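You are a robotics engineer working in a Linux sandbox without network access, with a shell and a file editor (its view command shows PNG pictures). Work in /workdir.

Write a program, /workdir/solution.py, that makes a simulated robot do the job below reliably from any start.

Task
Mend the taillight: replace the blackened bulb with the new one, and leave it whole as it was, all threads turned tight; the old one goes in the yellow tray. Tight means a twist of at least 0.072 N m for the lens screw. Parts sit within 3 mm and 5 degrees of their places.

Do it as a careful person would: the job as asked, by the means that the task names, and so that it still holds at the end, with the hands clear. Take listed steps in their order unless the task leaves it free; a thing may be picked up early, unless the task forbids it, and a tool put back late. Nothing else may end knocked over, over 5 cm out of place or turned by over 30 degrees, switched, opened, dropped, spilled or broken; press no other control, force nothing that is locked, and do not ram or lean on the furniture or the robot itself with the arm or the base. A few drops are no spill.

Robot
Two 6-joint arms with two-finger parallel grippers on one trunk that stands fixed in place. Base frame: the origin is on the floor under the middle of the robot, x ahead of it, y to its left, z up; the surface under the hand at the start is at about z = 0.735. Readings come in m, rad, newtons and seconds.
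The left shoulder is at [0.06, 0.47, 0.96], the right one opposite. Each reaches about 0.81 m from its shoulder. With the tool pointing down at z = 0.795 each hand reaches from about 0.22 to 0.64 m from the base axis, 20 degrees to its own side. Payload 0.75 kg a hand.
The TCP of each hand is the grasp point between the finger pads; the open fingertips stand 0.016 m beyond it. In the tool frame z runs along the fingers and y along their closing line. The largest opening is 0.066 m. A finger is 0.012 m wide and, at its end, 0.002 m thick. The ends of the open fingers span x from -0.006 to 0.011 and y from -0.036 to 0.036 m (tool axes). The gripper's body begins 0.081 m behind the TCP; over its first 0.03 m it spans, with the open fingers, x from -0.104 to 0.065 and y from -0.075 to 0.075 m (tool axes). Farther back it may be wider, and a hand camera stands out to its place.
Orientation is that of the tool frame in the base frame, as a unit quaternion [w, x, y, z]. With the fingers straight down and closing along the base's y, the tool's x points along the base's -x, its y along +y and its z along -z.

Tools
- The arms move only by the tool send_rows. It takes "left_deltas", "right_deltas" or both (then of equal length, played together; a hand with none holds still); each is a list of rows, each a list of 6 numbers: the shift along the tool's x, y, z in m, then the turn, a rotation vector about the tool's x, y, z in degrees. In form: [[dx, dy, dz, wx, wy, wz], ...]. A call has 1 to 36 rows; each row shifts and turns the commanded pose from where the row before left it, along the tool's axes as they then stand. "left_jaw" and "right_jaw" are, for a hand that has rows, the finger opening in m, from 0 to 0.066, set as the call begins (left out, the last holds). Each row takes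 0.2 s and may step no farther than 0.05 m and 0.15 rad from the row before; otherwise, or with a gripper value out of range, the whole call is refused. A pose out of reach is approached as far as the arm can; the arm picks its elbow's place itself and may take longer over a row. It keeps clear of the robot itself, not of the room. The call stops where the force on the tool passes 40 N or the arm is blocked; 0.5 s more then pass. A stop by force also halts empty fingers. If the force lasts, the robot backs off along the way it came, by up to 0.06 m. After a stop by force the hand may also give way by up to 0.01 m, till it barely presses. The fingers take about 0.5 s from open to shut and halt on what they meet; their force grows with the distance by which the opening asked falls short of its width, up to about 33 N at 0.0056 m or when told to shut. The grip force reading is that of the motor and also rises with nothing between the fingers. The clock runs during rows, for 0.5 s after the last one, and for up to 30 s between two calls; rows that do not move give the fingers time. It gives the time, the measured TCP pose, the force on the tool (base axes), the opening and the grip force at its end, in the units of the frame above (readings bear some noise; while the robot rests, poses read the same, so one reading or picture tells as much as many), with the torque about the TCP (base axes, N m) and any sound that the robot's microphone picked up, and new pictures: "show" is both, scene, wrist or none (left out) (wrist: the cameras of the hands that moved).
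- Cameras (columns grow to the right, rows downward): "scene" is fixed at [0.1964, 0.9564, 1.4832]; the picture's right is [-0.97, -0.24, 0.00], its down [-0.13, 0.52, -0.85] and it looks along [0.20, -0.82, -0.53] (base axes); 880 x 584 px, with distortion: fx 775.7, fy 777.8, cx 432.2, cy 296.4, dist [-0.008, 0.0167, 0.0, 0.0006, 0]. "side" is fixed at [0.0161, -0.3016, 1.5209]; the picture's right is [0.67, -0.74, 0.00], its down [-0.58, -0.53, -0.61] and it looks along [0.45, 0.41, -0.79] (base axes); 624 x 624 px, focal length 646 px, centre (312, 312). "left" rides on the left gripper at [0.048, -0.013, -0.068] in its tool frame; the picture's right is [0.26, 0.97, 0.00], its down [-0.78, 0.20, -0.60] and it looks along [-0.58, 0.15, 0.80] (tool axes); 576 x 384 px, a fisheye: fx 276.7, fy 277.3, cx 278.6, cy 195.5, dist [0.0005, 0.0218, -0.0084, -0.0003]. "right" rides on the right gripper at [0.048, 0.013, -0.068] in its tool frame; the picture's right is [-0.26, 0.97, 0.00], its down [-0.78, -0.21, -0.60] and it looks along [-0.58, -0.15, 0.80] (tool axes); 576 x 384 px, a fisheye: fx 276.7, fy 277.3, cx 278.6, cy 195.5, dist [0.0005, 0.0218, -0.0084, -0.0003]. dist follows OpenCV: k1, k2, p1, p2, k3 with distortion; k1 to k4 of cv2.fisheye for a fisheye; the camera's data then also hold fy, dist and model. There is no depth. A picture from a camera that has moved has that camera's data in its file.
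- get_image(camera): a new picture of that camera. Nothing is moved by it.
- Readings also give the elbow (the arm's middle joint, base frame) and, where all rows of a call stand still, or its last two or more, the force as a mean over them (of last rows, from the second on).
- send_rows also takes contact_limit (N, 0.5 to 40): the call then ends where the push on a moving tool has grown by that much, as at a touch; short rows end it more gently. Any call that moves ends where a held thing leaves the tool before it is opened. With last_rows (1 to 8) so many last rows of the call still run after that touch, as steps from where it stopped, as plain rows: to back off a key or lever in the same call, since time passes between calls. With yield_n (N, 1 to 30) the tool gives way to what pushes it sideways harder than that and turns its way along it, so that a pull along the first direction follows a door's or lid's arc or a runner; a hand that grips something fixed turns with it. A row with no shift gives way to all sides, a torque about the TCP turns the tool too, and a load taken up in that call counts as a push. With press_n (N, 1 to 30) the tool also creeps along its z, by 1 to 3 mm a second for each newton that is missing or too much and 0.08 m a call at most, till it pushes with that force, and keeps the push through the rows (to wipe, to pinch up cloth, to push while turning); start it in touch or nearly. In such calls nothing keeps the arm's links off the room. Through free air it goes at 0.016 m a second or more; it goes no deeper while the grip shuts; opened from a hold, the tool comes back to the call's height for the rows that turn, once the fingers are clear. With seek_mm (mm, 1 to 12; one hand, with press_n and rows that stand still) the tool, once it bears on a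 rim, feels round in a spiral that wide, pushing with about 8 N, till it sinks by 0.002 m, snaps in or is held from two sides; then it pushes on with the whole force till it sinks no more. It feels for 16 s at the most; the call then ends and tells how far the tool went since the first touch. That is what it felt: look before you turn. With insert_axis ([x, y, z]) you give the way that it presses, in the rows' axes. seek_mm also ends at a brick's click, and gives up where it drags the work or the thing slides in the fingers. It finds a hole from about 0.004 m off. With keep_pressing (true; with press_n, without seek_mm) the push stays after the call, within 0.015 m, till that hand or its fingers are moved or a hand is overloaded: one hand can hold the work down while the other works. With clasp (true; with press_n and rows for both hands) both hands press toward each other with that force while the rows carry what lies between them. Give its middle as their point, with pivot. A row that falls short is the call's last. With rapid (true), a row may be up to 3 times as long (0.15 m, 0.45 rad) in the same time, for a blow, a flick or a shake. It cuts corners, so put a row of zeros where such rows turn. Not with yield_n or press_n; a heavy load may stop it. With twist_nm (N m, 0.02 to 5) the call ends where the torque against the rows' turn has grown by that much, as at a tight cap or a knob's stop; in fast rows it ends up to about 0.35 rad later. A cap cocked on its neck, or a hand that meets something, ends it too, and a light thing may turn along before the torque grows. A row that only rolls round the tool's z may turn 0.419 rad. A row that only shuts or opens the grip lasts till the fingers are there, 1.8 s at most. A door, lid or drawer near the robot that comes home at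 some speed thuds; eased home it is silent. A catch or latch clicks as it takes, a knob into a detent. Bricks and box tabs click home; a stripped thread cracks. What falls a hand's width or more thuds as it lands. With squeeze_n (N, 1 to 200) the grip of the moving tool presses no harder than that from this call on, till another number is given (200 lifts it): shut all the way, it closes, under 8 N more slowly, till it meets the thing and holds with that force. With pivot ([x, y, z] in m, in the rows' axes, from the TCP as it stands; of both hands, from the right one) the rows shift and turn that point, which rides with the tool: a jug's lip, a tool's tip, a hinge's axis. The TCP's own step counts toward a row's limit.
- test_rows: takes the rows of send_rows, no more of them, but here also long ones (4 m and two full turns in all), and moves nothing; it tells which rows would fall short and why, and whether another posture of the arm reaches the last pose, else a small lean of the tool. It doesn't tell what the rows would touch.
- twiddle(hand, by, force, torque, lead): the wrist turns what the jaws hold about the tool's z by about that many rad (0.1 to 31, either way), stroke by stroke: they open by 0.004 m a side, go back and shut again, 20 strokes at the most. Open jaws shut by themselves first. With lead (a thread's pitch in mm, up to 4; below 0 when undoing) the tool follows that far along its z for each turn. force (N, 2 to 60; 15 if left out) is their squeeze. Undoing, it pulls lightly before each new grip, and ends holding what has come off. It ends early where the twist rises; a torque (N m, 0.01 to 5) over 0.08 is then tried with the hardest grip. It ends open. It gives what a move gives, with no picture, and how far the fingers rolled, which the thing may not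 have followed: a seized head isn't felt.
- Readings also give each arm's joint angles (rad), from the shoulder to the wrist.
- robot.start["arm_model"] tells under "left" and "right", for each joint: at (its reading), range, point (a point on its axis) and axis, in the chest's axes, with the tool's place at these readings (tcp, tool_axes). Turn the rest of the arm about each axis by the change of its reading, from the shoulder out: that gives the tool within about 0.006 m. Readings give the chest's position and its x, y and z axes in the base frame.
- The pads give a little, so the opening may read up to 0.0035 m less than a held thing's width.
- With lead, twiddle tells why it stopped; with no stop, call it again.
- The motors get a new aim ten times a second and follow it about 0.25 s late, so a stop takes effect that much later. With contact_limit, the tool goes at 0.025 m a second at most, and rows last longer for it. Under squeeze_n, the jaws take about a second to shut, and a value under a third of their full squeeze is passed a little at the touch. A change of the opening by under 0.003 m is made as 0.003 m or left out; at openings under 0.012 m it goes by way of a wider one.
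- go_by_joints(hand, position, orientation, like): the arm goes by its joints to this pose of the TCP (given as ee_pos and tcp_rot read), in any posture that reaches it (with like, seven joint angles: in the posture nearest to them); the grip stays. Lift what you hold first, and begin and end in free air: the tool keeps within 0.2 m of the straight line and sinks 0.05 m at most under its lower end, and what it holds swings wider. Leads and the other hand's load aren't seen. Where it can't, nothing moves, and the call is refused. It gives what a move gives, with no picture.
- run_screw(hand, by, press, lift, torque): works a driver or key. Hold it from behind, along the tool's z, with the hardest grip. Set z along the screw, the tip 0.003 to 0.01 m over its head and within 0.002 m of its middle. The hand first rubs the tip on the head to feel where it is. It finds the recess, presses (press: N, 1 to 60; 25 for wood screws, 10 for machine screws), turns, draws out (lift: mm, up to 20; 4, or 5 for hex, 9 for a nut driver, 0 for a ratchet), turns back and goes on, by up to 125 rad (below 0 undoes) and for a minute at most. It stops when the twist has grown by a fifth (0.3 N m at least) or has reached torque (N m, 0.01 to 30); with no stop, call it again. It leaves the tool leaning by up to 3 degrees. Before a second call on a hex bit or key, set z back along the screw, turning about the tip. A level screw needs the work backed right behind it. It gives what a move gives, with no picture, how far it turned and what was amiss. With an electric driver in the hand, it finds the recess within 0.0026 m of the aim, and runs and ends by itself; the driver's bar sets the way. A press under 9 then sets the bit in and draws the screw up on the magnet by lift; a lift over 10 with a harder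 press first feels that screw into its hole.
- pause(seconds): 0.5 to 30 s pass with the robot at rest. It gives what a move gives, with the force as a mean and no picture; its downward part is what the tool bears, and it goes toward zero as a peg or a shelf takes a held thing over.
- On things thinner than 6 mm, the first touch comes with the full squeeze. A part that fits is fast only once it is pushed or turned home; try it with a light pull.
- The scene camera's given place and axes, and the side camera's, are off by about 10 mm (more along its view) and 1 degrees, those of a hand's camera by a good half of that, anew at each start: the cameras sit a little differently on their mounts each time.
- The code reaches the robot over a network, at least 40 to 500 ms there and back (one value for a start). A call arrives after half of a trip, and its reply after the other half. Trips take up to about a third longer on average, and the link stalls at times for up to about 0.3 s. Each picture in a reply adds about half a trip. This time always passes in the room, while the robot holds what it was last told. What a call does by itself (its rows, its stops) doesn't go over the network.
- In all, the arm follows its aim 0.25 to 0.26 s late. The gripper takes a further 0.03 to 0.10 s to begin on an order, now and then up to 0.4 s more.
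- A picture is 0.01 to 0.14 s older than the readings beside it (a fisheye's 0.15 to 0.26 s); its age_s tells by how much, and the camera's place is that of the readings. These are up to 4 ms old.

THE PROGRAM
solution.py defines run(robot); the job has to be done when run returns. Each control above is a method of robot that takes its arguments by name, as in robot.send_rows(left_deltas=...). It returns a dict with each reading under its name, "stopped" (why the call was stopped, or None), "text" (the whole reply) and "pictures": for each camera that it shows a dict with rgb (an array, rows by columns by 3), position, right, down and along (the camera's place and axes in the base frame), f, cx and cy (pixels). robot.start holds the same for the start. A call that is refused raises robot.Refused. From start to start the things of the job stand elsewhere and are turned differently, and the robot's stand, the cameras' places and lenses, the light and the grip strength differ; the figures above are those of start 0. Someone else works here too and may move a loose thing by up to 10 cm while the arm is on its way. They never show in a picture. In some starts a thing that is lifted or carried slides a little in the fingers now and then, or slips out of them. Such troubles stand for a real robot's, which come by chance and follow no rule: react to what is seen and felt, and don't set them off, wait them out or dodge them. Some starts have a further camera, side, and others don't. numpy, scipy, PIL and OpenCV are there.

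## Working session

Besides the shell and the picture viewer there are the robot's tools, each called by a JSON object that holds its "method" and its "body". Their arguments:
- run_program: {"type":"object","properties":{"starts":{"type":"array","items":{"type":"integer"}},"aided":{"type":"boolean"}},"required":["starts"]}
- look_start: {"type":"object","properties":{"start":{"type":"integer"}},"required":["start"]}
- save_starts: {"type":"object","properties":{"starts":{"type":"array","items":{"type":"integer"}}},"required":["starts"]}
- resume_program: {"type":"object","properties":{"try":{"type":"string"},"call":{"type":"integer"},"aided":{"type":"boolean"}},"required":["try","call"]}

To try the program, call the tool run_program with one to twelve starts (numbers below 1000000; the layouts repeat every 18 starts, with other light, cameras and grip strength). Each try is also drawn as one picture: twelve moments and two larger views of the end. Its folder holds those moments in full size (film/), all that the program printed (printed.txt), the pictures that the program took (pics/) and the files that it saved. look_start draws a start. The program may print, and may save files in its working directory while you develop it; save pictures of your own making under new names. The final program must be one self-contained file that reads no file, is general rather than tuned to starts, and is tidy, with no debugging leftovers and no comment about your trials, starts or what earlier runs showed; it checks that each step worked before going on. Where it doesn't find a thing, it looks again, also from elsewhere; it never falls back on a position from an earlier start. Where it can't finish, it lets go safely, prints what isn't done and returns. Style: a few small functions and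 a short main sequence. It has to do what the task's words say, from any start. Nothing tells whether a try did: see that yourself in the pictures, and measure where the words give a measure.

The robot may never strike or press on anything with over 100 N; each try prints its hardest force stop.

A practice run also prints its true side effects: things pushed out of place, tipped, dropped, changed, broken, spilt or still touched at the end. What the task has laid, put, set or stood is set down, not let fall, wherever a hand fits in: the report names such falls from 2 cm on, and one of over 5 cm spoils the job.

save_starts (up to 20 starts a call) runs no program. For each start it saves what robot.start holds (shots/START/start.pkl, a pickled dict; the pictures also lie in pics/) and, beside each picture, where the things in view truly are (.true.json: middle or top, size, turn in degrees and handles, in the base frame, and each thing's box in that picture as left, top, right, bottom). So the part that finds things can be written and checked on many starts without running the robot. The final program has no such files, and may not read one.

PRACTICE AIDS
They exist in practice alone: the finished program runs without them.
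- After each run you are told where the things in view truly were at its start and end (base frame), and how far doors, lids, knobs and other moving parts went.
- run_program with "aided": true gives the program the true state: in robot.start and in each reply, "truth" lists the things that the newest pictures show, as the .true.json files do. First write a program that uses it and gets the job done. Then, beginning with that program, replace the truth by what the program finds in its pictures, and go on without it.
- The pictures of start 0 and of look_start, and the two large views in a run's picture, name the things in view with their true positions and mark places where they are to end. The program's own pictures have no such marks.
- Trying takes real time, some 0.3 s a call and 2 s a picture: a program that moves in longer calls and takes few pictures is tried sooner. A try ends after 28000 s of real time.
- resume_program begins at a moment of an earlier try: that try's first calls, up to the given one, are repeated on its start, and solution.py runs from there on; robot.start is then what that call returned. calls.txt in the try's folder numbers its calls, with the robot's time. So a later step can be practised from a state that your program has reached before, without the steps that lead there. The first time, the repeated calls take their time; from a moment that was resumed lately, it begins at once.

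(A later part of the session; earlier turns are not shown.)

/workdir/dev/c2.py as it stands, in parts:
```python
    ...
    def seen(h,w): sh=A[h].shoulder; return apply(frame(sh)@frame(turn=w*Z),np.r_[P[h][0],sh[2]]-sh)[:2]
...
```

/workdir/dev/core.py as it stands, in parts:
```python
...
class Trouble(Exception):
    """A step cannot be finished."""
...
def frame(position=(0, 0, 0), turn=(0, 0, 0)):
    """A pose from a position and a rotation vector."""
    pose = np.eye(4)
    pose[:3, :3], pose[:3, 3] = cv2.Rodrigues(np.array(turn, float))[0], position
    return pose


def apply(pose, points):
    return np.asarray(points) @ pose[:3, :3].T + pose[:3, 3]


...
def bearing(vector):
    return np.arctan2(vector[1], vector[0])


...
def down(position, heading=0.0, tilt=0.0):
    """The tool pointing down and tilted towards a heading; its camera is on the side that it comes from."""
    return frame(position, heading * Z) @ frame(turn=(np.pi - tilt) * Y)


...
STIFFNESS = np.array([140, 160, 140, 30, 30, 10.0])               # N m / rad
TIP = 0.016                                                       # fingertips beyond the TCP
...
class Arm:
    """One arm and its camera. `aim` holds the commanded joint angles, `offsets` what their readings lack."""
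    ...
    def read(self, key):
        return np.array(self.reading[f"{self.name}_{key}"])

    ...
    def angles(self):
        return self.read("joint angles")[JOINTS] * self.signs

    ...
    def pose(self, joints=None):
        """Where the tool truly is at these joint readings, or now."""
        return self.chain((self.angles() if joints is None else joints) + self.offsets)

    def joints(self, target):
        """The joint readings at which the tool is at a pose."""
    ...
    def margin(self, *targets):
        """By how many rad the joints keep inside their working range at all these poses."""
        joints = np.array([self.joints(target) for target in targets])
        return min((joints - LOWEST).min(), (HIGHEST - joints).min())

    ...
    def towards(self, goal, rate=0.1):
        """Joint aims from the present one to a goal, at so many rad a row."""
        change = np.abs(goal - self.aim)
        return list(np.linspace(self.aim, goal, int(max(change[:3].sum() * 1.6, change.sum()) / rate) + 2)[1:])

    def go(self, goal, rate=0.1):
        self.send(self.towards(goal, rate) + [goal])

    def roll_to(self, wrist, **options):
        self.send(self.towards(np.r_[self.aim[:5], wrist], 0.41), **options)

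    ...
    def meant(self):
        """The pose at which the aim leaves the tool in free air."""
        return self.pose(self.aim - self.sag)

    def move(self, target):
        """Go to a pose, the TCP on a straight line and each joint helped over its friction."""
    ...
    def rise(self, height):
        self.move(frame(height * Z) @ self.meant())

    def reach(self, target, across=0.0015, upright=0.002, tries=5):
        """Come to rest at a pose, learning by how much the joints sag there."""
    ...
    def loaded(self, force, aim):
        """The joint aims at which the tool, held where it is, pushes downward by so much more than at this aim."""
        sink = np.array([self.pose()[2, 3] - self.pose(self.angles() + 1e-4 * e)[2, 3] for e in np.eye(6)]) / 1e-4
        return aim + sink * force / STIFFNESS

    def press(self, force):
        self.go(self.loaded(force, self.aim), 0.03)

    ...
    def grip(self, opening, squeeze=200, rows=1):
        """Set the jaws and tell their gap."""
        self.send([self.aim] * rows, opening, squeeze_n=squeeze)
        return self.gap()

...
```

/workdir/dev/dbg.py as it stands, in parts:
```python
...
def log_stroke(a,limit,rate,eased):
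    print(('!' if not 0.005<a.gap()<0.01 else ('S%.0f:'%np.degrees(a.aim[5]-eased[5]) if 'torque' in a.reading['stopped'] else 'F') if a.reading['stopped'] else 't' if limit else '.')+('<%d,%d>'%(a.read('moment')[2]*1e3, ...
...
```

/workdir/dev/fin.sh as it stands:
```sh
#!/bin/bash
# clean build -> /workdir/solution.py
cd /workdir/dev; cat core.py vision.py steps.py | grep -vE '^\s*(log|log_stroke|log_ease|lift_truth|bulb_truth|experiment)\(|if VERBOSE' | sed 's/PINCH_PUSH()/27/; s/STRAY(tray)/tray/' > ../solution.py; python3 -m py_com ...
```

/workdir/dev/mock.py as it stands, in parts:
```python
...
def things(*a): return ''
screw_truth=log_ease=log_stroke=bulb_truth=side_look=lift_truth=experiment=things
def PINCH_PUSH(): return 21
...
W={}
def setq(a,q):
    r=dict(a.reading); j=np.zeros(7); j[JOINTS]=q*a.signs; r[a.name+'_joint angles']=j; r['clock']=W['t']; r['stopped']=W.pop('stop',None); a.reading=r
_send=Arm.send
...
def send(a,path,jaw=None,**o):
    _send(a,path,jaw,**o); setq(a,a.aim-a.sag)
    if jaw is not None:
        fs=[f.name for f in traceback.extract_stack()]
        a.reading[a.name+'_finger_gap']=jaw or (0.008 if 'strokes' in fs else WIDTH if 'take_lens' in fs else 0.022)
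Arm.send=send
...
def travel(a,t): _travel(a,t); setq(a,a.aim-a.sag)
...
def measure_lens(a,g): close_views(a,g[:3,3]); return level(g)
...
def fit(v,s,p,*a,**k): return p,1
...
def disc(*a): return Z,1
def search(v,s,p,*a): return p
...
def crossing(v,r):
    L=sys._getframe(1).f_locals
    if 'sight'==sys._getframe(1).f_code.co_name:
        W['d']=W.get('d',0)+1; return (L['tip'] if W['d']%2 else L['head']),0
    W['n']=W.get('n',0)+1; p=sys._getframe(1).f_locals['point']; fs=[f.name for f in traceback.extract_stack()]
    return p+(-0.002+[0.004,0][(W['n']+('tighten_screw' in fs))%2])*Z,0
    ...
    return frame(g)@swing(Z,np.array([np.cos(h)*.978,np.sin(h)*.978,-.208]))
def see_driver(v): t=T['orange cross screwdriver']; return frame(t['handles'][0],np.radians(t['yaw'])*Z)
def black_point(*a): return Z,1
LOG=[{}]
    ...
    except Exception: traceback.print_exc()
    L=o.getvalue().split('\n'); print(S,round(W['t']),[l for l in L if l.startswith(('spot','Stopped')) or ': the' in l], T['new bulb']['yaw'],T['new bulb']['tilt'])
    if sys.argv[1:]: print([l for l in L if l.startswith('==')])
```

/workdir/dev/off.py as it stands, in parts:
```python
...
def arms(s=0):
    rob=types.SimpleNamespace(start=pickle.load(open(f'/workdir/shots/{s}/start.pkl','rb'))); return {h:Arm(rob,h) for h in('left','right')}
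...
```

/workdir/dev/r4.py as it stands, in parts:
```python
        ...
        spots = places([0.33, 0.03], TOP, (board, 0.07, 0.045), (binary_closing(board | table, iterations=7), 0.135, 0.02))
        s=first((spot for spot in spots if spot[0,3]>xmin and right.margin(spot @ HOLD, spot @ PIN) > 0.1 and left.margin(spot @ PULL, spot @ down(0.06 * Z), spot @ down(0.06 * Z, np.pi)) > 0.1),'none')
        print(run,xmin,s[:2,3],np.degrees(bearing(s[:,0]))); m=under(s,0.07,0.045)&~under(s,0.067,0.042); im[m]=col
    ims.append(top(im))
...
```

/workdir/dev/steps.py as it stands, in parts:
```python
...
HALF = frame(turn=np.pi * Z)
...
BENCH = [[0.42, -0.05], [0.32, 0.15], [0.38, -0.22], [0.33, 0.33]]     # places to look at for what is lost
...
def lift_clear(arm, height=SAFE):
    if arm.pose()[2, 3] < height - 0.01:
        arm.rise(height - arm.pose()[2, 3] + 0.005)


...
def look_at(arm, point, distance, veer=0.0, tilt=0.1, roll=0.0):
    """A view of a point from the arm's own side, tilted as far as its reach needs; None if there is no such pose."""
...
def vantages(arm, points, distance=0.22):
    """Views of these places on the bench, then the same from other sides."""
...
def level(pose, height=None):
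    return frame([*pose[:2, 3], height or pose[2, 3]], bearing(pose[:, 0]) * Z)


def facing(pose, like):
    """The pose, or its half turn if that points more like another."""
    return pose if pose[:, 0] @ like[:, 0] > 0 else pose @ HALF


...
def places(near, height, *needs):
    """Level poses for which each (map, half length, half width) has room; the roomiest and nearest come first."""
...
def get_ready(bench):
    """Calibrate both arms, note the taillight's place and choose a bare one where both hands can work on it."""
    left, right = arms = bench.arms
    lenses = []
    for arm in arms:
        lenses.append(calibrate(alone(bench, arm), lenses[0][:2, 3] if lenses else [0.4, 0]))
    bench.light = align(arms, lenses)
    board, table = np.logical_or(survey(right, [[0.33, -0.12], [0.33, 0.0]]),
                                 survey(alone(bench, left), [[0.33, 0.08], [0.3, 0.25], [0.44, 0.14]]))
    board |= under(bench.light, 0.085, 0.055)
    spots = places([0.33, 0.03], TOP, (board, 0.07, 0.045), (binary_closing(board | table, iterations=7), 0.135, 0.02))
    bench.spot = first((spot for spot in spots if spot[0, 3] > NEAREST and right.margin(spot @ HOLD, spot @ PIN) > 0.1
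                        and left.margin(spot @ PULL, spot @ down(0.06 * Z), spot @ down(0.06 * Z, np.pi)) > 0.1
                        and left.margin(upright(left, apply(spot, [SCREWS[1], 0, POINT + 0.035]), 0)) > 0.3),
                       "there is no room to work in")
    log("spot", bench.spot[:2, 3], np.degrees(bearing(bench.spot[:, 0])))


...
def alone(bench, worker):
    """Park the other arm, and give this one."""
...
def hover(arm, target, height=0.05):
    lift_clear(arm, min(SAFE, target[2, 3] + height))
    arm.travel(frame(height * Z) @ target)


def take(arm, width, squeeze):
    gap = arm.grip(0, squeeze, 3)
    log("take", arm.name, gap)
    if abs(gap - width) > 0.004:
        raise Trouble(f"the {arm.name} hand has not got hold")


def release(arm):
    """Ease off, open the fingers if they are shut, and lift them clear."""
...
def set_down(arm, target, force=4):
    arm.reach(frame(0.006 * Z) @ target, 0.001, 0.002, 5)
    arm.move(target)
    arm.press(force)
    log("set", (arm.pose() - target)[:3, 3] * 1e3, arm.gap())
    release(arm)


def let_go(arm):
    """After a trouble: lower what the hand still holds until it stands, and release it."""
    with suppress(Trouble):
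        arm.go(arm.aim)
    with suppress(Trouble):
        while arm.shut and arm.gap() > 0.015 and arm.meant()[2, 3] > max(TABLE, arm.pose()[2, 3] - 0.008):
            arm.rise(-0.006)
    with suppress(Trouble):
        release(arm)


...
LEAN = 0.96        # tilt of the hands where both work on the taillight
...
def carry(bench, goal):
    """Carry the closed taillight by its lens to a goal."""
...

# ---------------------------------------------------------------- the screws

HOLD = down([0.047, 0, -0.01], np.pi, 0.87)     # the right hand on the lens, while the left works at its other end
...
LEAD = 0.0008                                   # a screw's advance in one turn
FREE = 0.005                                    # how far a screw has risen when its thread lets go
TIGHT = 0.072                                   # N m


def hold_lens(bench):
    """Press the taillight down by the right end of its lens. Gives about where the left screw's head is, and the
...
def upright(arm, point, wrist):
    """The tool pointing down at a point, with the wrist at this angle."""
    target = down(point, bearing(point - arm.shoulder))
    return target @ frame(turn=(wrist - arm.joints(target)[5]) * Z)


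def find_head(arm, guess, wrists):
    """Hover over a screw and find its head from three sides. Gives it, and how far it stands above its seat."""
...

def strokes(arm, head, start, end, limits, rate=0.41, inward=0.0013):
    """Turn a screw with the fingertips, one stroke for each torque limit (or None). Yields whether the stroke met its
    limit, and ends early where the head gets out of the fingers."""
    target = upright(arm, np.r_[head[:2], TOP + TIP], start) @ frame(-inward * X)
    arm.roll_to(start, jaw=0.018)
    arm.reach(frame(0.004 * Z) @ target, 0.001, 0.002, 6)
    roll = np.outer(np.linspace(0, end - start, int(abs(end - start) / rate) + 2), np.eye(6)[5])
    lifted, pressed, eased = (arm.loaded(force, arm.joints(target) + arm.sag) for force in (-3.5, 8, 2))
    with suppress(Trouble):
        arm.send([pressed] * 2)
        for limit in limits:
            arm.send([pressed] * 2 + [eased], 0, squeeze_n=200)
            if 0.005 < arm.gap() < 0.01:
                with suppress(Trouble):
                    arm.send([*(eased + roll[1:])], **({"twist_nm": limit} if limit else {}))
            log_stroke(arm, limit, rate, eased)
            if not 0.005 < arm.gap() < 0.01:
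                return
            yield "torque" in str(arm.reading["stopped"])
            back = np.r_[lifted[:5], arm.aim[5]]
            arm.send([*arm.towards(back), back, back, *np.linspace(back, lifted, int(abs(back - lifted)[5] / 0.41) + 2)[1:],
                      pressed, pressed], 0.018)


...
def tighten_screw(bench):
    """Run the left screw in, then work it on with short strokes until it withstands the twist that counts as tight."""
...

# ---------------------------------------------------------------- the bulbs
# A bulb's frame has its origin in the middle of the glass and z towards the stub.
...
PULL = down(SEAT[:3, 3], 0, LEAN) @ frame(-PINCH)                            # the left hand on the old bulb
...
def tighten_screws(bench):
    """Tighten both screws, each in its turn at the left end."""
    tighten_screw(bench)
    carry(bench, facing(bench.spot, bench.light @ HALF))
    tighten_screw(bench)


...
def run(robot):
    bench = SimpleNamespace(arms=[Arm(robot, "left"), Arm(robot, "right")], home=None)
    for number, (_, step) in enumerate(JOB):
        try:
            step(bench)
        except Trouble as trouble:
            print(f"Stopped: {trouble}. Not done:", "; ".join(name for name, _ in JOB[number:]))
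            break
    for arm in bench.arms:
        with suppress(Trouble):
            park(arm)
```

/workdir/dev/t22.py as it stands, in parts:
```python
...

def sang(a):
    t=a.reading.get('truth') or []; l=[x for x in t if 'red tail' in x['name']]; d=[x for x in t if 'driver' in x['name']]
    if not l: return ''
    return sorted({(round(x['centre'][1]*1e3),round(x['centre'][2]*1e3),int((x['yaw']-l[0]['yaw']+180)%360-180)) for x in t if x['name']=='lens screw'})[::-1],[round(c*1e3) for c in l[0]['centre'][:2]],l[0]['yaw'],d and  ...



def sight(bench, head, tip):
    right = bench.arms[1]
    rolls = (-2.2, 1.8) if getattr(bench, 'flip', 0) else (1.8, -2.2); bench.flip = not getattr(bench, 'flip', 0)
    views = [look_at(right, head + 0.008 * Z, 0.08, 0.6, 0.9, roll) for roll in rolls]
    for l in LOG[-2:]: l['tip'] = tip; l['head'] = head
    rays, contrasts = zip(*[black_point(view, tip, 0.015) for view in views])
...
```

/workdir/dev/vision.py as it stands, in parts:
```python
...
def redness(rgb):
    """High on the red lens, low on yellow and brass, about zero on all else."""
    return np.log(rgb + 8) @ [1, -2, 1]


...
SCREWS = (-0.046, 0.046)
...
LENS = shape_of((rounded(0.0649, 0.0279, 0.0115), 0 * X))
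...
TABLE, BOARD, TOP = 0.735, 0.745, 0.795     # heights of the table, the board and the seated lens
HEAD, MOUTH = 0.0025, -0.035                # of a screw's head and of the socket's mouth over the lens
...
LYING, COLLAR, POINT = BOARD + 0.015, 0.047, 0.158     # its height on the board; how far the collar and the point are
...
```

```bash
cd /workdir/dev; python3 - <<'E'
s=open('steps.py').read()
s=s.replace('''                        and left.margin(spot @ PULL, spot @ down(0.06 * Z), spot @ down(0.06 * Z, np.pi)) > 0.1
                        and left.margin(upright(left, apply(spot, [SCREWS[1], 0, POINT + 0.035]), 0)) > 0.3),
''','''                        and left.margin(spot @ PULL, spot @ down(0.06 * Z), spot @ down(0.06 * Z, np.pi)) > 0.1),
''').replace("places([0.33, 0.03], TOP","places([0.32, 0.07], TOP")
i,j=s.index('def strokes(arm'),s.index('# ---------------------------------------------------------------- the bulbs')
s=s[:i]+'''def unwind(arm, head, wrists, count):
    """Undo a screw by so many strokes of the fingertips. Tells whether its head has stayed between them."""
    target = upright(arm, np.r_[head[:2], TOP + TIP], wrists[1]) @ frame(-0.0013 * X)
    arm.roll_to(wrists[1], jaw=0.018)
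    arm.reach(frame(0.004 * Z) @ target, 0.001, 0.002, 6)
    roll = np.outer(np.linspace(0, wrists[0] - wrists[1], int((wrists[1] - wrists[0]) / 0.41) + 2), np.eye(6)[5])
    lifted, pressed, eased = (arm.loaded(force, arm.joints(target) + arm.sag) for force in (-3.5, 8, 2))
    with suppress(Trouble):
        arm.send([pressed] * 2)
        for _ in range(count):
            arm.send([pressed] * 2 + [eased], 0, squeeze_n=200)
            if 0.005 < arm.gap() < 0.01:
                with suppress(Trouble):
                    arm.send([*(eased + roll[1:])])
            log_stroke(arm, None, 0.41, eased)
            if not 0.005 < arm.gap() < 0.01:
                return False
            back = np.r_[lifted[:5], arm.aim[5]]
            arm.send([*arm.towards(back), back, back, *np.linspace(back, lifted, int(abs(back - lifted)[5] / 0.41) + 2)[1:],
                      pressed, pressed], 0.018)
        return True


@retried
def undo_screw(bench):
    """Turn the left screw out of its post; it stays in the lens."""
    (left, right), (head, wrists), spent = bench.arms, hold_lens(bench), 0
    for _ in range(6):
        head, risen = find_head(left, head, wrists)
        if spent >= 1 and risen > FREE / 2:
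            lift_clear(left)
            return release(right)
        turns = max(FREE + 0.0005 - max(risen, 0), LEAD / 2) / LEAD
        whole = unwind(left, head, wrists, int(turns * 2 * np.pi / (wrists[1] - wrists[0])) + 1)
        spent = 1 if whole else spent + 0.5 * (risen > 0.6 * FREE)     # at the top it may turn no farther
        release(left)
    raise Trouble("a lens screw does not come loose")


# ---------------------------------------------------------------- the screwdriver
# The right hand picks it up and passes it to the left one, which holds it from behind, its point along the tool's z.

PICK = down(COLLAR * X, np.pi, 0.35) @ frame([-0.0037, 0, -0.005])     # the right hand on its collar
BEHIND = down([-0.004, 0, -0.006], 0, np.pi / 2)                       # the left hand on its grip
HANDOVER = frame([0.33, 0.02, 0.98], -np.pi / 2 * Z) @ frame(turn=(np.pi / 2 - LEAN) * Y)
AHEAD = np.array([0.003, 0, POINT + 0.008])     # about where its point then is in the left tool frame
SWEEP = 2.6                                     # the left wrist's angle at either end of a stroke
FIRM = 0.14                                     # N m at the wrist; less its friction, that is still well over 0.072


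def holds(arm):
    return arm.shut and arm.gap() > 0.015


def find_driver(arm):
    arm.grip(0.066)
    for view in vantages(arm, [[0.26, -0.15], [0.3, -0.22], [0.28, -0.04], *BENCH]):
        driver = see_driver(view)
        if driver is not None:
            log("driver at", driver[:2, 3], np.degrees(bearing(driver[:, 0])))
            return driver
    raise Trouble("the screwdriver is not to be seen")


def fetch_driver(bench):
    left, right = bench.arms
    driver = find_driver(alone(bench, right))
    right.grip(0.055)
    hover(right, driver @ PICK, 0.07)
    right.reach(frame(0.025 * Z) @ driver @ PICK)
    right.reach(driver @ PICK)
    bench.driver = driver if bench.driver is None else bench.driver
    take(right, 0.0255, 200)
    right.rise(0.15)
    left.grip(0.06)
    left.travel(HANDOVER @ BEHIND @ frame(-0.1 * Z))
    right.reach(HANDOVER @ PICK)
    left.reach(HANDOVER @ BEHIND @ frame(-0.05 * Z), 0.001)
    left.reach(HANDOVER @ BEHIND, 0.001)
    take(left, 0.032, 200)
    right.grip(0.06, rows=2)
    right.move(HANDOVER @ PICK @ frame(-0.07 * Z))
    left.rise(0.03)


def return_driver(bench):
    """Lay the screwdriver back in its place, whichever hand has it."""
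    left, right = bench.arms
    if holds(left) and not holds(right):
        alone(bench, left).rise(1.01 - left.meant()[2, 3])
        left.reach(HANDOVER @ BEHIND)
        right.grip(0.06)
        right.travel(HANDOVER @ PICK @ frame(-0.08 * Z))
        right.reach(HANDOVER @ PICK)
        take(right, 0.0275, 200, 0.006)
    if holds(right):
        if norm((left.pose() - HANDOVER)[:3, 3]) < 0.07:
            left.grip(0.06, rows=2)
            left.move(HANDOVER @ BEHIND @ frame(-0.1 * Z))
        right.move(frame(0.08 * Z) @ bench.driver @ PICK)
        set_down(right, bench.driver @ PICK, 2)


def driving(arm, point, place, wrist=-SWEEP):
    """The tool's pose with the screwdriver upright and its point at a place."""
    return upright(arm, place, wrist) @ frame(-point)


def watch(bench, screw, point, wrist=-SWEEP):
    """Hold the screwdriver over a screw. Gives where the right hand sees the screw's head and the point."""
    left, right = bench.arms
    left.reach(driving(left, point, apply(bench.light, [screw, 0, 0.023]), wrist), 0.003, 0.003)
    for veer in (0.6, 0.4, 0.8):
        views = [look_at(right, apply(bench.light, [screw, 0, 0.012]), 0.08, veer, 0.9, roll) for roll in (-2.2, 1.8)]
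        if None not in views:
            lens, share = fit(views, LENS, search(views[0], LENS, bench.light, 0.012, 0.2))
            bench.light = level(lens, TOP) if share > 0.45 else bench.light
            near = apply(bench.light, [screw, 0, HEAD + FREE / 2])
            heads, pale = zip(*[disc(view, redness(view.rgb), near, 0.0043, 0.012) for view in views])
            tips, dark = zip(*[black_point(view, apply(left.pose(), point), 0.018) for view in views])
            places_seen, misses = zip(crossing(views, heads), crossing(views, tips))
            log_watch(bench, share, point, places_seen, misses, pale, dark)
            if max(misses) < 0.0015 and min(pale) > 0.2 and min(dark) > 0.4:
                return np.array(places_seen)
    raise Trouble("a screw and the screwdriver's point cannot be made out")


def set_point(arm, point, head):
    """Set the screwdriver's point on the middle of a screw's head."""
    for _ in range(5):
        arm.reach(driving(arm, point, head + 0.006 * Z), 0.0009, 0.002, 3)
        arm.move(driving(arm, point, head - 0.001 * Z))
        log_down(apply(arm.pose(), point) - head)
        if norm((apply(arm.pose(), point) - head)[:2]) < 0.001:
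            break
    arm.press(10)


def stroke(arm, point, head, step):
    """Press and turn, by so many rad at a time, then draw out. Tells whether the screw has withstood the twist twice."""
    wrist, firm = -SWEEP, 0
    while wrist < SWEEP and firm < 2:
        turn = 0.06 if firm else min(step, SWEEP + 0.01 - wrist)
        wrists, wrist = wrist + np.linspace(0, turn, int(turn / 0.141) + 2)[1:], wrist + turn
        arm.send([arm.loaded(10, arm.joints(driving(arm, point, head - 0.001 * Z, at)) + arm.sag) for at in wrists])
        twist = (arm.read("moment")[2] + STIFFNESS[5] * (arm.aim - arm.angles())[5]) / 2
        log_twist(twist)
        firm = firm + 1 if twist > FIRM else 0
    log_down(apply(arm.pose(), point) - head, "\\n")
    arm.go(arm.angles() + arm.sag, 0.03)
    arm.rise(0.02)
    arm.roll_to(-SWEEP)
    return firm == 2


def drive_screw(bench, screw):
    """Run a screw in and tighten it. Two sights half a turn apart tell by how much the arms disagree."""
    left, points, firm = alone(bench, bench.arms[0]), [], False
    for wrist in (np.pi - SWEEP, -SWEEP):
        tip = watch(bench, screw, AHEAD, wrist)[1]
        points.append(apply(inv(left.pose()), tip))
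    point = np.mean(points, axis=0)
    shift = tip - apply(left.pose(), point)
    log("shift", shift * 1e3)
    for _ in range(16):
        head, tip = watch(bench, screw, point) - shift
        point, high = apply(inv(left.pose()), tip), head[2] > TOP + HEAD + FREE / 2
        if firm and not high:
            return
        if firm or norm(point[:2]) > 0.02:
            break
        set_point(left, point, head)
        firm = stroke(left, point, head, 0.84 if high else 0.28)
    raise Trouble("a lens screw does not go in")


@retried
def drive_screws(bench):
    """Fetch the screwdriver, tighten the loose screws that are within its reach, and lay it back."""
    left, right = bench.arms
    bench.light = level(measure_lens(alone(bench, right), bench.light), TOP)
    try:
        fetch_driver(bench)
        for screw in sorted(bench.loose, key=lambda x: -x * bench.light[1, 0]):
            if left.margin(driving(left, AHEAD, apply(bench.light, [screw, 0, 0.03]))) > 0.15:
                drive_screw(bench, screw)
                bench.loose.remove(screw)
    finally:
        return_driver(bench)
    driver = find_driver(right)
    if norm((driver - bench.driver)[:2, 3]) > 0.03 or driver[:, 0] @ bench.driver[:, 0] < np.cos(0.35):
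        raise Trouble("the screwdriver is not in its place")


'''+s[j:]
s=s.replace('''    """Tighten both screws, each in its turn at the left end."""
    tighten_screw(bench)
    carry(bench, facing(bench.spot, bench.light @ HALF))
    tighten_screw(bench)
''','''    """Tighten both screws; if one is out of reach, turn the taillight round for it."""
    drive_screws(bench)
    if len(bench.loose) == 1:
        carry(bench, facing(bench.spot, bench.light @ HALF))
        drive_screws(bench)
    if bench.loose:
        raise Trouble("a lens screw is out of reach")
''').replace('''Arm(robot, "right")], home=None)''','''Arm(robot, "right")], home=None, driver=None, loose=list(SCREWS))''')
s=s.replace('''TIGHT = 0.072                                   # N m
''','').replace("-- the screws\n","-- undoing the screws\n")
s=s.replace('''def take(arm, width, squeeze):
    gap = arm.grip(0, squeeze, 3)
    log("take", arm.name, gap)
    if abs(gap - width) > 0.004:''','''def take(arm, width, squeeze, within=0.004):
    gap = arm.grip(0, squeeze, 3)
    log("take", arm.name, gap)
    if abs(gap - width) > within:''')
s=s.replace('''def holds(arm):
    return arm.shut and arm.gap() > 0.015


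''','').replace('''def take(arm, width''','''def holds(arm):
    return arm.shut and arm.gap() > 0.015


def take(arm, width''').replace("while arm.shut and arm.gap() > 0.015 and arm.meant()","while holds(arm) and arm.meant()")
open('steps.py','w').write(s)
d=open('dbg.py').read()
d+='''
def sang(a):
    t=a.reading.get('truth') or []; l=[x for x in t if 'red tail' in x['name']]; d=[x for x in t if 'driver' in x['name']]
    if not l: return ''
    return sorted({(round(x['centre'][1]*1e3),round(x['centre'][2]*1e3),int((x['yaw']-l[0]['yaw']+180)%360-180)) for x in t if x['name']=='lens screw'})[::-1],d and d[0]['tilt']
def log_watch(bench,share,point,seen,misses,pale,dark):
    L,R=bench.arms
    for l in LOG[-2:]: l['tip']=apply(L.pose(),point); l['seen']=seen
    print(' w %.0f %.2f (%.0f,%.0f,%.0f) hz%.1f pt(%.0f,%.0f,%.0f) m%.1f,%.1f c%.2f,%.2f'%(R.reading['clock'],share,*bench.light[:2,3]*1e3,np.degrees(bearing(bench.light[:,0])),(seen[0][2]-TOP-HEAD)*1e3,*apply(inv(L.pose()),seen[1])*1e3,*np.array(misses)*1e3,min(pale),min(dark)),*sang(R))
def log_down(e,end=''): print(' d(%.1f,%.1f,%.1f) '%tuple(e*1e3),end=end)
def log_twist(t): print('%.0f'%(t*100),end=' ')
'''
open('dbg.py','w').write(d)
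m=open('mock.py').read()
m=m.replace("""    if 'sight'==sys._getframe(1).f_code.co_name:
        W['d']=W.get('d',0)+1; return (L['tip'] if W['d']%2 else L['head']),0""","""    if 'watch'==sys._getframe(1).f_code.co_name:
        W['d']=W.get('d',0)+1; return (L['near']-0.002*Z if W['d']%2 else apply(L['left'].pose(),[0.004,0.006,0.167])),0""")
m=m.replace("screw_truth=log_ease","log_watch=log_down=log_twist=screw_truth=log_ease")
m=m.replace("(0.008 if 'strokes' in fs else","(0.008 if 'unwind' in fs else (0.032 if a.name=='left' else 0.0255) if 'drive_screws' in fs else")
m=m.replace("r['clock']=W['t'];","r['clock']=W['t']; W['s']=W.get('s',0)+(W.get('last',0)>2>q[5] and a.name=='left'); W['last']=q[5] if a.name=='left' else W.get('last',0); r[a.name+'_moment']=[0,0,0.4*(W['s']%3==2 and q[5]>0)];")
m=m.replace("[l for l in L if l.startswith(('spot','Stopped')) or ': the' in l], T['new bulb']['yaw'],T['new bulb']['tilt'])","[l for l in L if l.startswith(('spot','Stopped')) or ': the' in l or ': a ' in l], W.get('f'))")
m=m.replace("def see_driver(v): t=","def see_driver(v): W['f']=W.get('f',0)+1; t=")
open('mock.py','w').write(m)
f=open('fin.sh').read().replace("(log|log_stroke|log_ease|","(log|log_[a-z]+|")
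open('fin.sh','w').write(f)
open('t23.py','w').write('''

def loosen(bench):
    carry(bench, bench.spot); undo_screw(bench)
JOB = [JOB[0], ('loosen', loosen), JOB[-2]]
def log(*a):
    if a[0] in('==','shift','take','driver at','set','spot'): print(*[np.round(x,4) if isinstance(x,(float,np.floating)) else x for x in a])
''')
E
python3 mock.py 2>&1 | cut -c1-200 | tail -30; T=t23 python3 mock.py 2>&1 | grep -v == | cut -c1-100 | head -20
```

```text
0 1332 [] 2
1 1320 [] 2
2 1333 [] 2
3 1350 [] 2
4 1344 [] 2
5 1337 [] 2
6 1345 [] 2
7 1344 [] 2
8 1339 [] 2
9 1352 [] 2
10 1451 [] 4
11 1345 [] 2
12 1336 [] 2
13 1310 [] 2
14 1313 [] 2
15 167 ['get_ready: there is no room to work in', 'Stopped: get_ready failed 1 times. Not done: find the taillight; take the lens off; put the old bulb in the tray; put the new bulb in; press it home;
16 1340 [] 2
17 1330 [] 2
0 742 [] 2
1 728 [] 2
2 738 [] 2
3 753 [] 2
4 745 [] 2
5 741 [] 2
6 747 [] 2
7 746 [] 2
8 745 [] 2
9 753 [] 2
10 905 [] 4
11 745 [] 2
12 743 [] 2
13 728 [] 2
14 726 [] 2
15 167 ['get_ready: there is no room to work in', 'Stopped: get_ready failed 1 times. Not done: find
16 740 [] 2
17 742 [] 2
```

```bash
cd /workdir/dev; ls; cat mk.sh fin.sh; wc -l core.py vision.py steps.py dbg.py; cat t23.py
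```

```text
C4.pkl
a1.py
a2.py
a3.py
a4.py
a5.py
b1.py
b2.py
b3.py
body.pkl
boom.py
c1.py
c2.py
c3.py
c4.py
c5.py
c6.py
c7.py
clean_v8.py
core.py
core_old.py
core_v1.py
core_v2.py
core_v7.py
core_v9.py
dbg.py
e1.py
e10.py
e11.py
e12.py
e13.py
e14.py
e15.py
e16.py
e17.py
e18.py
e2.py
e3.py
e4.py
e5.py
e6.py
e7.py
e8.py
e9.py
fin.sh
fing.pkl
fing.py
grip.txt
h.py
j1.py
j2.py
j3.py
k1.py
k2.py
k3.py
k4.py
kin.py
lens.pkl
lens.py
lib0.py
lib1.py
lib2.py
lib3.py
mk.sh
mock.py
mont.py
off.py
plan.py
q.py
q1.py
q2.py
q3.py
q4.py
q5.py
q6.py
q7.py
q8.py
q9.py
quiet.py
r1.py
r2.py
r3.py
r4.py
r5.py
r6.py
state.pkl
state2.pkl
state3.pkl
steps.py
steps_v1.py
steps_v2.py
steps_v3.py
steps_v4.py
steps_v5.py
steps_v6.py
steps_v7.py
steps_v8.py
steps_v9.py
t1.py
t10.py
t11.py
t12.py
t13.py
t14.py
t15.py
t16.py
t17.py
t18.py
t19.py
t2.py
t20.py
t21.py
t22.py
t23.py
t3.py
t4.py
t5.py
t6.py
t7.py
t8.py
t9.py
u1.py
u2.py
u3.py
u4.py
v1.py
v2.py
vis0.py
vis1.py
vision.py
vision_old.py
vision_v1.py
vision_v2.py
vision_v7.py
vision_v9.py
w1.py
w2.py
w3.py
w4.py
w5.py
#!/bin/bash
cd /workdir/dev; cat $(for f in "$@"; do echo $f.py; done) > ../solution.py; python3 -m py_compile ../solution.py
#!/bin/bash
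# clean build -> /workdir/solution.py
cd /workdir/dev; cat core.py vision.py steps.py | grep -vE '^\s*(log|log_[a-z]+|lift_truth|bulb_truth|experiment)\(|if VERBOSE' | sed 's/PINCH_PUSH()/27/; s/STRAY(tray)/tray/' > ../solution.py; python3 -m py_compile ../solution.py; python3 -m pyflakes ../solution.py 2>/dev/null; wc -l ../solution.py
  218 core.py
  419 vision.py
  997 steps.py
   84 dbg.py
 1718 total


def loosen(bench):
    carry(bench, bench.spot); undo_screw(bench)
JOB = [JOB[0], ('loosen', loosen), JOB[-2]]
def log(*a):
    if a[0] in('==','shift','take','driver at','set','spot'): print(*[np.round(x,4) if isinstance(x,(float,np.floating)) else x for x in a])
```

```bash
cd /workdir/dev; cat core.py; cat dbg.py
```

```text
"""Mend the taillight: lens off, old bulb into the tray, new bulb in, lens on, both screws tight."""
import re
from contextlib import suppress
from itertools import chain, islice, product
from types import SimpleNamespace

import cv2
import numpy as np
from numpy.linalg import inv, norm
from scipy.ndimage import (binary_closing, binary_fill_holes, binary_opening, distance_transform_edt, gaussian_filter,
                           label, map_coordinates, maximum_filter, minimum_filter)
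from scipy.optimize import least_squares
from scipy.spatial.transform import Rotation


class Trouble(Exception):
    """A step cannot be finished."""


# ---------------------------------------------------------------- geometry

X, Y, Z = np.eye(3)


def frame(position=(0, 0, 0), turn=(0, 0, 0)):
    """A pose from a position and a rotation vector."""
    pose = np.eye(4)
    pose[:3, :3], pose[:3, 3] = cv2.Rodrigues(np.array(turn, float))[0], position
    return pose


def apply(pose, points):
    return np.asarray(points) @ pose[:3, :3].T + pose[:3, 3]


def rotvec(pose):
    return Rotation.from_matrix(pose[:3, :3]).as_rotvec()


def unit(vector):
    return vector / (norm(vector, axis=-1, keepdims=True) + 1e-12)


def swing(start, end):
    """The least turn that takes one direction to another."""
    return frame(turn=unit(np.cross(start, end)) * np.arccos(np.clip(start @ end, -1, 1)))


def bearing(vector):
    return np.arctan2(vector[1], vector[0])


def grid(*axes):
    return np.stack(np.meshgrid(*axes), -1).reshape(-1, len(axes))


def down(position, heading=0.0, tilt=0.0):
    """The tool pointing down and tilted towards a heading; its camera is on the side that it comes from."""
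    return frame(position, heading * Z) @ frame(turn=(np.pi - tilt) * Y)


# ---------------------------------------------------------------- arms

JOINTS = [0, 1, 3, 4, 5, 6]
AXES = np.array([Z, Y, Y, Z, Y, Z])
LINKS = np.array([0 * Z, [0.0595, 0, 0.3], 0.3 * Z, 0 * Z, 0 * Z, 0.2 * Z])
LOWEST = np.array([-3.0, -1.7, 0.5, -2.4, 0.22, -2.95])          # clear of the stops and of the straight postures
HIGHEST = np.array([3.0, 1.2, 3.0, 2.4, 2.1, 2.95])
FRICTION = np.array([0.003, 0.013, 0.008, 0.004, 0.005, 0.004])   # rad by which a joint trails its aim
SAG = np.array([0, -0.019, -0.006, 0, 0, 0])                      # rad by which its aim makes up for the weight
STIFFNESS = np.array([140, 160, 140, 30, 30, 10.0])               # N m / rad
TIP = 0.016                                                       # fingertips beyond the TCP
MOUNTS = {"left": frame([0.0475, -0.0127, -0.068], [-0.5436, -0.4177, 1.2641]),
          "right": frame([0.0475, 0.0127, -0.068], [-0.4479, -0.5828, 1.7599])}


class Arm:
    """One arm and its camera. `aim` holds the commanded joint angles, `offsets` what their readings lack."""

    def __init__(self, robot, name):
        self.robot, self.name, self.reading = robot, name, robot.start
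        model = robot.start["arm_model"][name]
        self.shoulder = np.add(model["point"][1], robot.start["chest position"])
        self.side = np.sign(self.shoulder[1])
        self.signs = np.where(AXES[:, 2], np.sign(model["axis"][0][2]), 1)
        self.mount, self.offsets, self.shut, self.heard = MOUNTS[name], np.zeros(6), False, []
        self.aim, self.sag = self.angles(), SAG

    def read(self, key):
        return np.array(self.reading[f"{self.name}_{key}"])

    def gap(self):
        return float(self.read("finger_gap"))

    def angles(self):
        return self.read("joint angles")[JOINTS] * self.signs

    def chain(self, joints):
        pose = frame(self.shoulder)
        for axis, link, angle in zip(AXES, LINKS, joints):
            pose = pose @ frame(turn=angle * axis) @ frame(link)
        return pose

    def pose(self, joints=None):
        """Where the tool truly is at these joint readings, or now."""
        return self.chain((self.angles() if joints is None else joints) + self.offsets)

    def joints(self, target):
        """The joint readings at which the tool is at a pose."""
        wrist, upper, fore = apply(target, -LINKS[5]) - self.shoulder, norm(LINKS[1]), norm(LINKS[2])
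        bend = np.arccos(np.clip((wrist @ wrist - upper ** 2 - fore ** 2) / (2 * upper * fore), -1, 1))
        lift = np.arctan2(norm(wrist[:2]), wrist[2]) - np.arctan2(fore * np.sin(bend), upper + fore * np.cos(bend))
        crank = np.arctan2(LINKS[1, 0], LINKS[1, 2])
        hand = inv(frame(turn=bearing(wrist) * Z) @ frame(turn=(lift + bend) * Y)) @ target
        turns = bearing(hand[:, 2]), np.arccos(np.clip(hand[2, 2], -1, 1)), bearing(hand[2, :2] * [-1, 1])
        return np.r_[bearing(wrist), lift - crank, bend + crank, turns] - self.offsets

    def margin(self, *targets):
        """By how many rad the joints keep inside their working range at all these poses."""
        joints = np.array([self.joints(target) for target in targets])
        return min((joints - LOWEST).min(), (HIGHEST - joints).min())

    def checked(self, target):
        if self.margin(target) < -0.08:
            raise Trouble(f"the {self.name} arm cannot reach {target[:3, 3].round(3)}")
        return self.joints(target)

    def call(self, control, **arguments):
        try:
            self.reading = control(**arguments)
        except self.robot.Refused as refusal:
            raise Trouble(f"the {self.name} arm refused: {refusal}")
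        self.heard += re.findall("heard: (.*)", self.reading["text"])
        if self.reading["stopped"]:
            self.aim = self.angles()
            raise Trouble(f"the {self.name} arm stopped: {self.reading['stopped']}")

    def send(self, path, jaw=None, **options):
        """Run through joint aims, a row each."""
        if jaw is not None:
            options[f"{self.name}_jaw"], self.shut = float(jaw), jaw == 0
        for first in range(0, len(path), 36):
            poses = [self.chain(joints) for joints in [self.aim, *path[first:first + 36]]]
            steps = [inv(a) @ b for a, b in zip(poses, poses[1:])]
            rows = [np.round(np.r_[step[:3, 3], np.degrees(rotvec(step))], 8).tolist() for step in steps]
            self.call(self.robot.send_rows, **{f"{self.name}_deltas": rows}, **options)
            self.aim = path[first:first + 36][-1]

    def towards(self, goal, rate=0.1):
        """Joint aims from the present one to a goal, at so many rad a row."""
        change = np.abs(goal - self.aim)
        return list(np.linspace(self.aim, goal, int(max(change[:3].sum() * 1.6, change.sum()) / rate) + 2)[1:])

    def go(self, goal, rate=0.1):
        self.send(self.towards(goal, rate) + [goal])

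    def roll_to(self, wrist, **options):
        self.send(self.towards(np.r_[self.aim[:5], wrist], 0.41), **options)

    def travel(self, target):
        """Go to a pose through free air, by the joints."""
        goal, like = self.checked(target) + SAG, np.zeros(7)
        pose, like[JOINTS] = self.chain(goal), goal * self.signs
        turn = np.roll(Rotation.from_matrix(pose[:3, :3]).as_quat(), 1)
        self.call(self.robot.go_by_joints, hand=self.name, position=pose[:3, 3].tolist(), orientation=turn.tolist(),
                  like=like.tolist())
        self.aim, self.sag = goal, SAG

    def meant(self):
        """The pose at which the aim leaves the tool in free air."""
        return self.pose(self.aim - self.sag)

    def move(self, target):
        """Go to a pose, the TCP on a straight line and each joint helped over its friction."""
        start, goal, ends = self.aim - self.sag, self.checked(target), (self.meant()[:3, 3], target[:3, 3])
        count, path = int(max(norm(np.subtract(*ends)) / 0.02, np.abs(goal - start).sum() / 0.1)) + 2, []
        for joints, point in zip(np.linspace(start, goal, count)[1:], np.linspace(*ends, count)[1:]):
            pose = self.pose(joints)
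            path.append(self.checked(frame(point - pose[:3, 3]) @ pose))
        pushed = path + self.sag + FRICTION * np.clip(np.diff([self.angles(), *path], axis=0) / 0.003, -1, 1)
        self.send([*self.towards(pushed[0]), *pushed[1:], pushed[-1], pushed[-1], goal + self.sag])

    def rise(self, height):
        self.move(frame(height * Z) @ self.meant())

    def reach(self, target, across=0.0015, upright=0.002, tries=5):
        """Come to rest at a pose, learning by how much the joints sag there."""
        for _ in range(tries):
            self.move(target)
            error, miss = self.pose()[:3, 3] - target[:3, 3], self.joints(target) - self.angles()
            if VERBOSE: print("   miss", (miss * 1e3).round(0), "err", (error * 1e3).round(1), "sag", (self.sag * 1e3).round(0))
            if norm(error[:2]) < across and abs(error[2]) < upright:
                return
            self.sag = np.clip(self.sag + 0.5 * miss / max(1, norm(error) / 0.008), SAG - 0.02, SAG + 0.02)
        if norm(error) > 0.006:
            raise Trouble(f"the {self.name} hand does not get to {target[:3, 3].round(3)}")

    def loaded(self, force, aim):
        """The joint aims at which the tool, held where it is, pushes downward by so much more than at this aim."""
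        sink = np.array([self.pose()[2, 3] - self.pose(self.angles() + 1e-4 * e)[2, 3] for e in np.eye(6)]) / 1e-4
        return aim + sink * force / STIFFNESS

    def press(self, force):
        self.go(self.loaded(force, self.aim), 0.03)

    def sway(self, goal, rows):
        """Go slowly to a joint aim, swaying from the waist so that what the hand holds does not stick."""
        swings = np.outer(0.008 * np.sin(np.arange(rows) * np.pi / 3), np.eye(6)[0])
        self.send([*(np.linspace(self.aim, goal, rows) + swings), goal, goal])

    def grip(self, opening, squeeze=200, rows=1):
        """Set the jaws and tell their gap."""
        self.send([self.aim] * rows, opening, squeeze_n=squeeze)
        return self.gap()

    def look(self):
        self.send([self.aim] * 2, show="wrist")
        return View(self.reading["pictures"][self.name], self)


import pickle, sys
np.set_printoptions(precision=4,suppress=True,linewidth=200)
LOG=[]; _look=Arm.look; STATES={}; B=[]; CALLS=[0]
def look(self):
    v=_look(self); p=dict(self.reading['pictures'][self.name]); p['rgb']=cv2.imencode('.png',p['rgb'])[1]
    f=sys._getframe(1); tags=[]
    while f: tags.append(f.f_code.co_name); f=f.f_back
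    LOG.append(dict(h=self.name,p=p,q=v.joints,tool=v.tool,mount=self.mount,offsets=self.offsets.copy(),truth=self.reading.get('truth'),t=self.reading['clock'],gap=v.gap,tag=tags[:7],light=getattr(B[0],'light',None))); return v
Arm.look=look
def log(*a): print(*[np.round(x,4) if isinstance(x,(float,np.floating)) else x for x in a])
def state(): return dict(arms={x.name:{k:(v.copy() if hasattr(v,'copy') else v) for k,v in x.__dict__.items() if k not in('robot','reading')} for x in B[0].arms},bench={k:v for k,v in B[0].__dict__.items() if k!='arms'})
def _rec(f):
    def g(self,*a,**k):
        try: return f(self,*a,**k)
        finally: STATES[self.reading['clock']]=state()
    return g
Arm.send=_rec(Arm.send); Arm.travel=_rec(Arm.travel)
def save(): pickle.dump(dict(log=LOG,states=STATES,**state()),open('log.pkl','wb'))
def begin(robot,run=None):
    bench=SimpleNamespace(arms=[Arm(robot,'left'),Arm(robot,'right')],home=None)
    if run:
        S=pickle.load(open(f'/workdir/runs/{run}/log.pkl','rb'))['states']; t=robot.start['clock']; k=min(S,key=lambda k:abs(k-t)); print('resumed',t,k)
        for a in bench.arms: a.__dict__.update(S[k]['arms'][a.name])
        bench.__dict__.update(S[k]['bench'])
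    return bench
def things(a,*names):
    d={}
    if 'truth' not in a.reading: return ''
    for c in(a.name,):
        for t in a.robot.get_image(camera=c).get('truth') or []:
            if 'centre' in t and any(n in t['name'] for n in names): d[t['name'],tuple(t['centre'])]=(t['name'][:12],t['centre'],t.get('yaw'),t.get('tilt'))
    return list(d.values())
def st(a,tag=''):
    print(tag,a.name[0],'t',a.reading['clock'],a.pose()[:3,3],'F',a.read('ft_force'),'gap',a.read('finger_gap'),[l for l in a.reading['text'].split('\n') if not l.startswith(('left','right','chest','clock'))] or '')
VERBOSE=False
def truth(a): return (a.robot.get_image(camera=a.name).get('truth') or []) if 'truth' in a.robot.start else []
def screw_truth(a,t=None):
    t=t or a.reading.get('truth') or []; p=a.pose()[:2,3]
    s=[x for x in t if x['name']=='lens screw' and norm(np.array(x['centre'][:2])-p)<0.05]; l=[x for x in t if 'red tail' in x['name']]
    return (s[0]['centre'][2],int((s[0]['yaw']-l[0]['yaw']+180)%360-180)) if s and l else ''
def log_stroke(a,limit,rate,eased):
    print(('!' if not 0.005<a.gap()<0.01 else ('S%.0f:'%np.degrees(a.aim[5]-eased[5]) if 'torque' in a.reading['stopped'] else 'F') if a.reading['stopped'] else 't' if limit else '.')+('<%d,%d>'%(a.read('moment')[2]*1e3,(a.aim[5]-a.angles()[5])*1e4) if limit or rate<0.2 else '')+(str(screw_truth(a,truth(a))[1:]).strip('(,)')+' ' if rate<0.2 else ''),end='')
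def bulb_truth(a,tag,held,bench):
    t={x['name']:x for x in truth(a)}; b,o=t.get('new bulb'),t.get('taillight body'); e=(a.pose()@held-bench.light@SEAT)[:3,3]
    print(' ',tag,a.reading['clock'],'est',(e*1e3).round(1),'F',a.read('ft_force'),a.gap(),b and (b['centre'],b['yaw'],b['tilt']),o and (o['centre'],o['yaw']))
def side_look(left,bench):
    for heading in(-0.45,-0.7):
        try: left.travel(down(apply(bench.light,-0.02*Z),heading,0.85)@frame([0.015,0,-0.1])); left.look(); return
        except Trouble as e: print(e)
_call=Arm.call
def call(self,*a,**k):
    try: return _call(self,*a,**k)
    finally:
        for l in self.reading['text'].split('\n'):
            if any(w in l.lower() for w in('sound','heard','click','crack','thud','microph')): print('[',self.reading['clock'],l[:90],']')
Arm.call=call

def lift_truth(bench,*tag):
    L,R=bench.arms; t=truth(R)+truth(L); o=sorted({(x['name'][-4:],*[round(c*1e3) for c in x['centre']],x['tilt']) for x in t if any(n in x['name'] for n in('lens','body'))})
    print(' ',*tag,'FL',L.read('ft_force'),'FR',R.read('ft_force'),'zR %.1f'%(R.pose()[2,3]*1e3),R.gap(),o)
def experiment(bench,held): pass
def PINCH_PUSH(): return 27

_SN=SimpleNamespace
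def SimpleNamespace(**k): b=_SN(**k); B.append(b); return b
_run=run
def run(robot):
    try: _run(robot)
    finally: save()
def STRAY(t): return t
def log_ease(a,target,h): e=(a.pose()-target)[:3,3]*1e3; print('%.0f(%.1f,%.1f,%.1f)'%(h*1e3,*e),end=' ')

def sang(a):
    t=a.reading.get('truth') or []; l=[x for x in t if 'red tail' in x['name']]; d=[x for x in t if 'driver' in x['name']]
    if not l: return ''
    return sorted({(round(x['centre'][1]*1e3),round(x['centre'][2]*1e3),int((x['yaw']-l[0]['yaw']+180)%360-180)) for x in t if x['name']=='lens screw'})[::-1],d and d[0]['tilt']
def log_watch(bench,share,point,seen,misses,pale,dark):
    L,R=bench.arms
    for l in LOG[-2:]: l['tip']=apply(L.pose(),point); l['seen']=seen
    print(' w %.0f %.2f (%.0f,%.0f,%.0f) hz%.1f pt(%.0f,%.0f,%.0f) m%.1f,%.1f c%.2f,%.2f'%(R.reading['clock'],share,*bench.light[:2,3]*1e3,np.degrees(bearing(bench.light[:,0])),(seen[0][2]-TOP-HEAD)*1e3,*apply(inv(L.pose()),seen[1])*1e3,*np.array(misses)*1e3,min(pale),min(dark)),*sang(R))
def log_down(e,end=''): print(' d(%.1f,%.1f,%.1f) '%tuple(e*1e3),end=end)
def log_twist(t): print('%.0f'%(t*100),end=' ')
```

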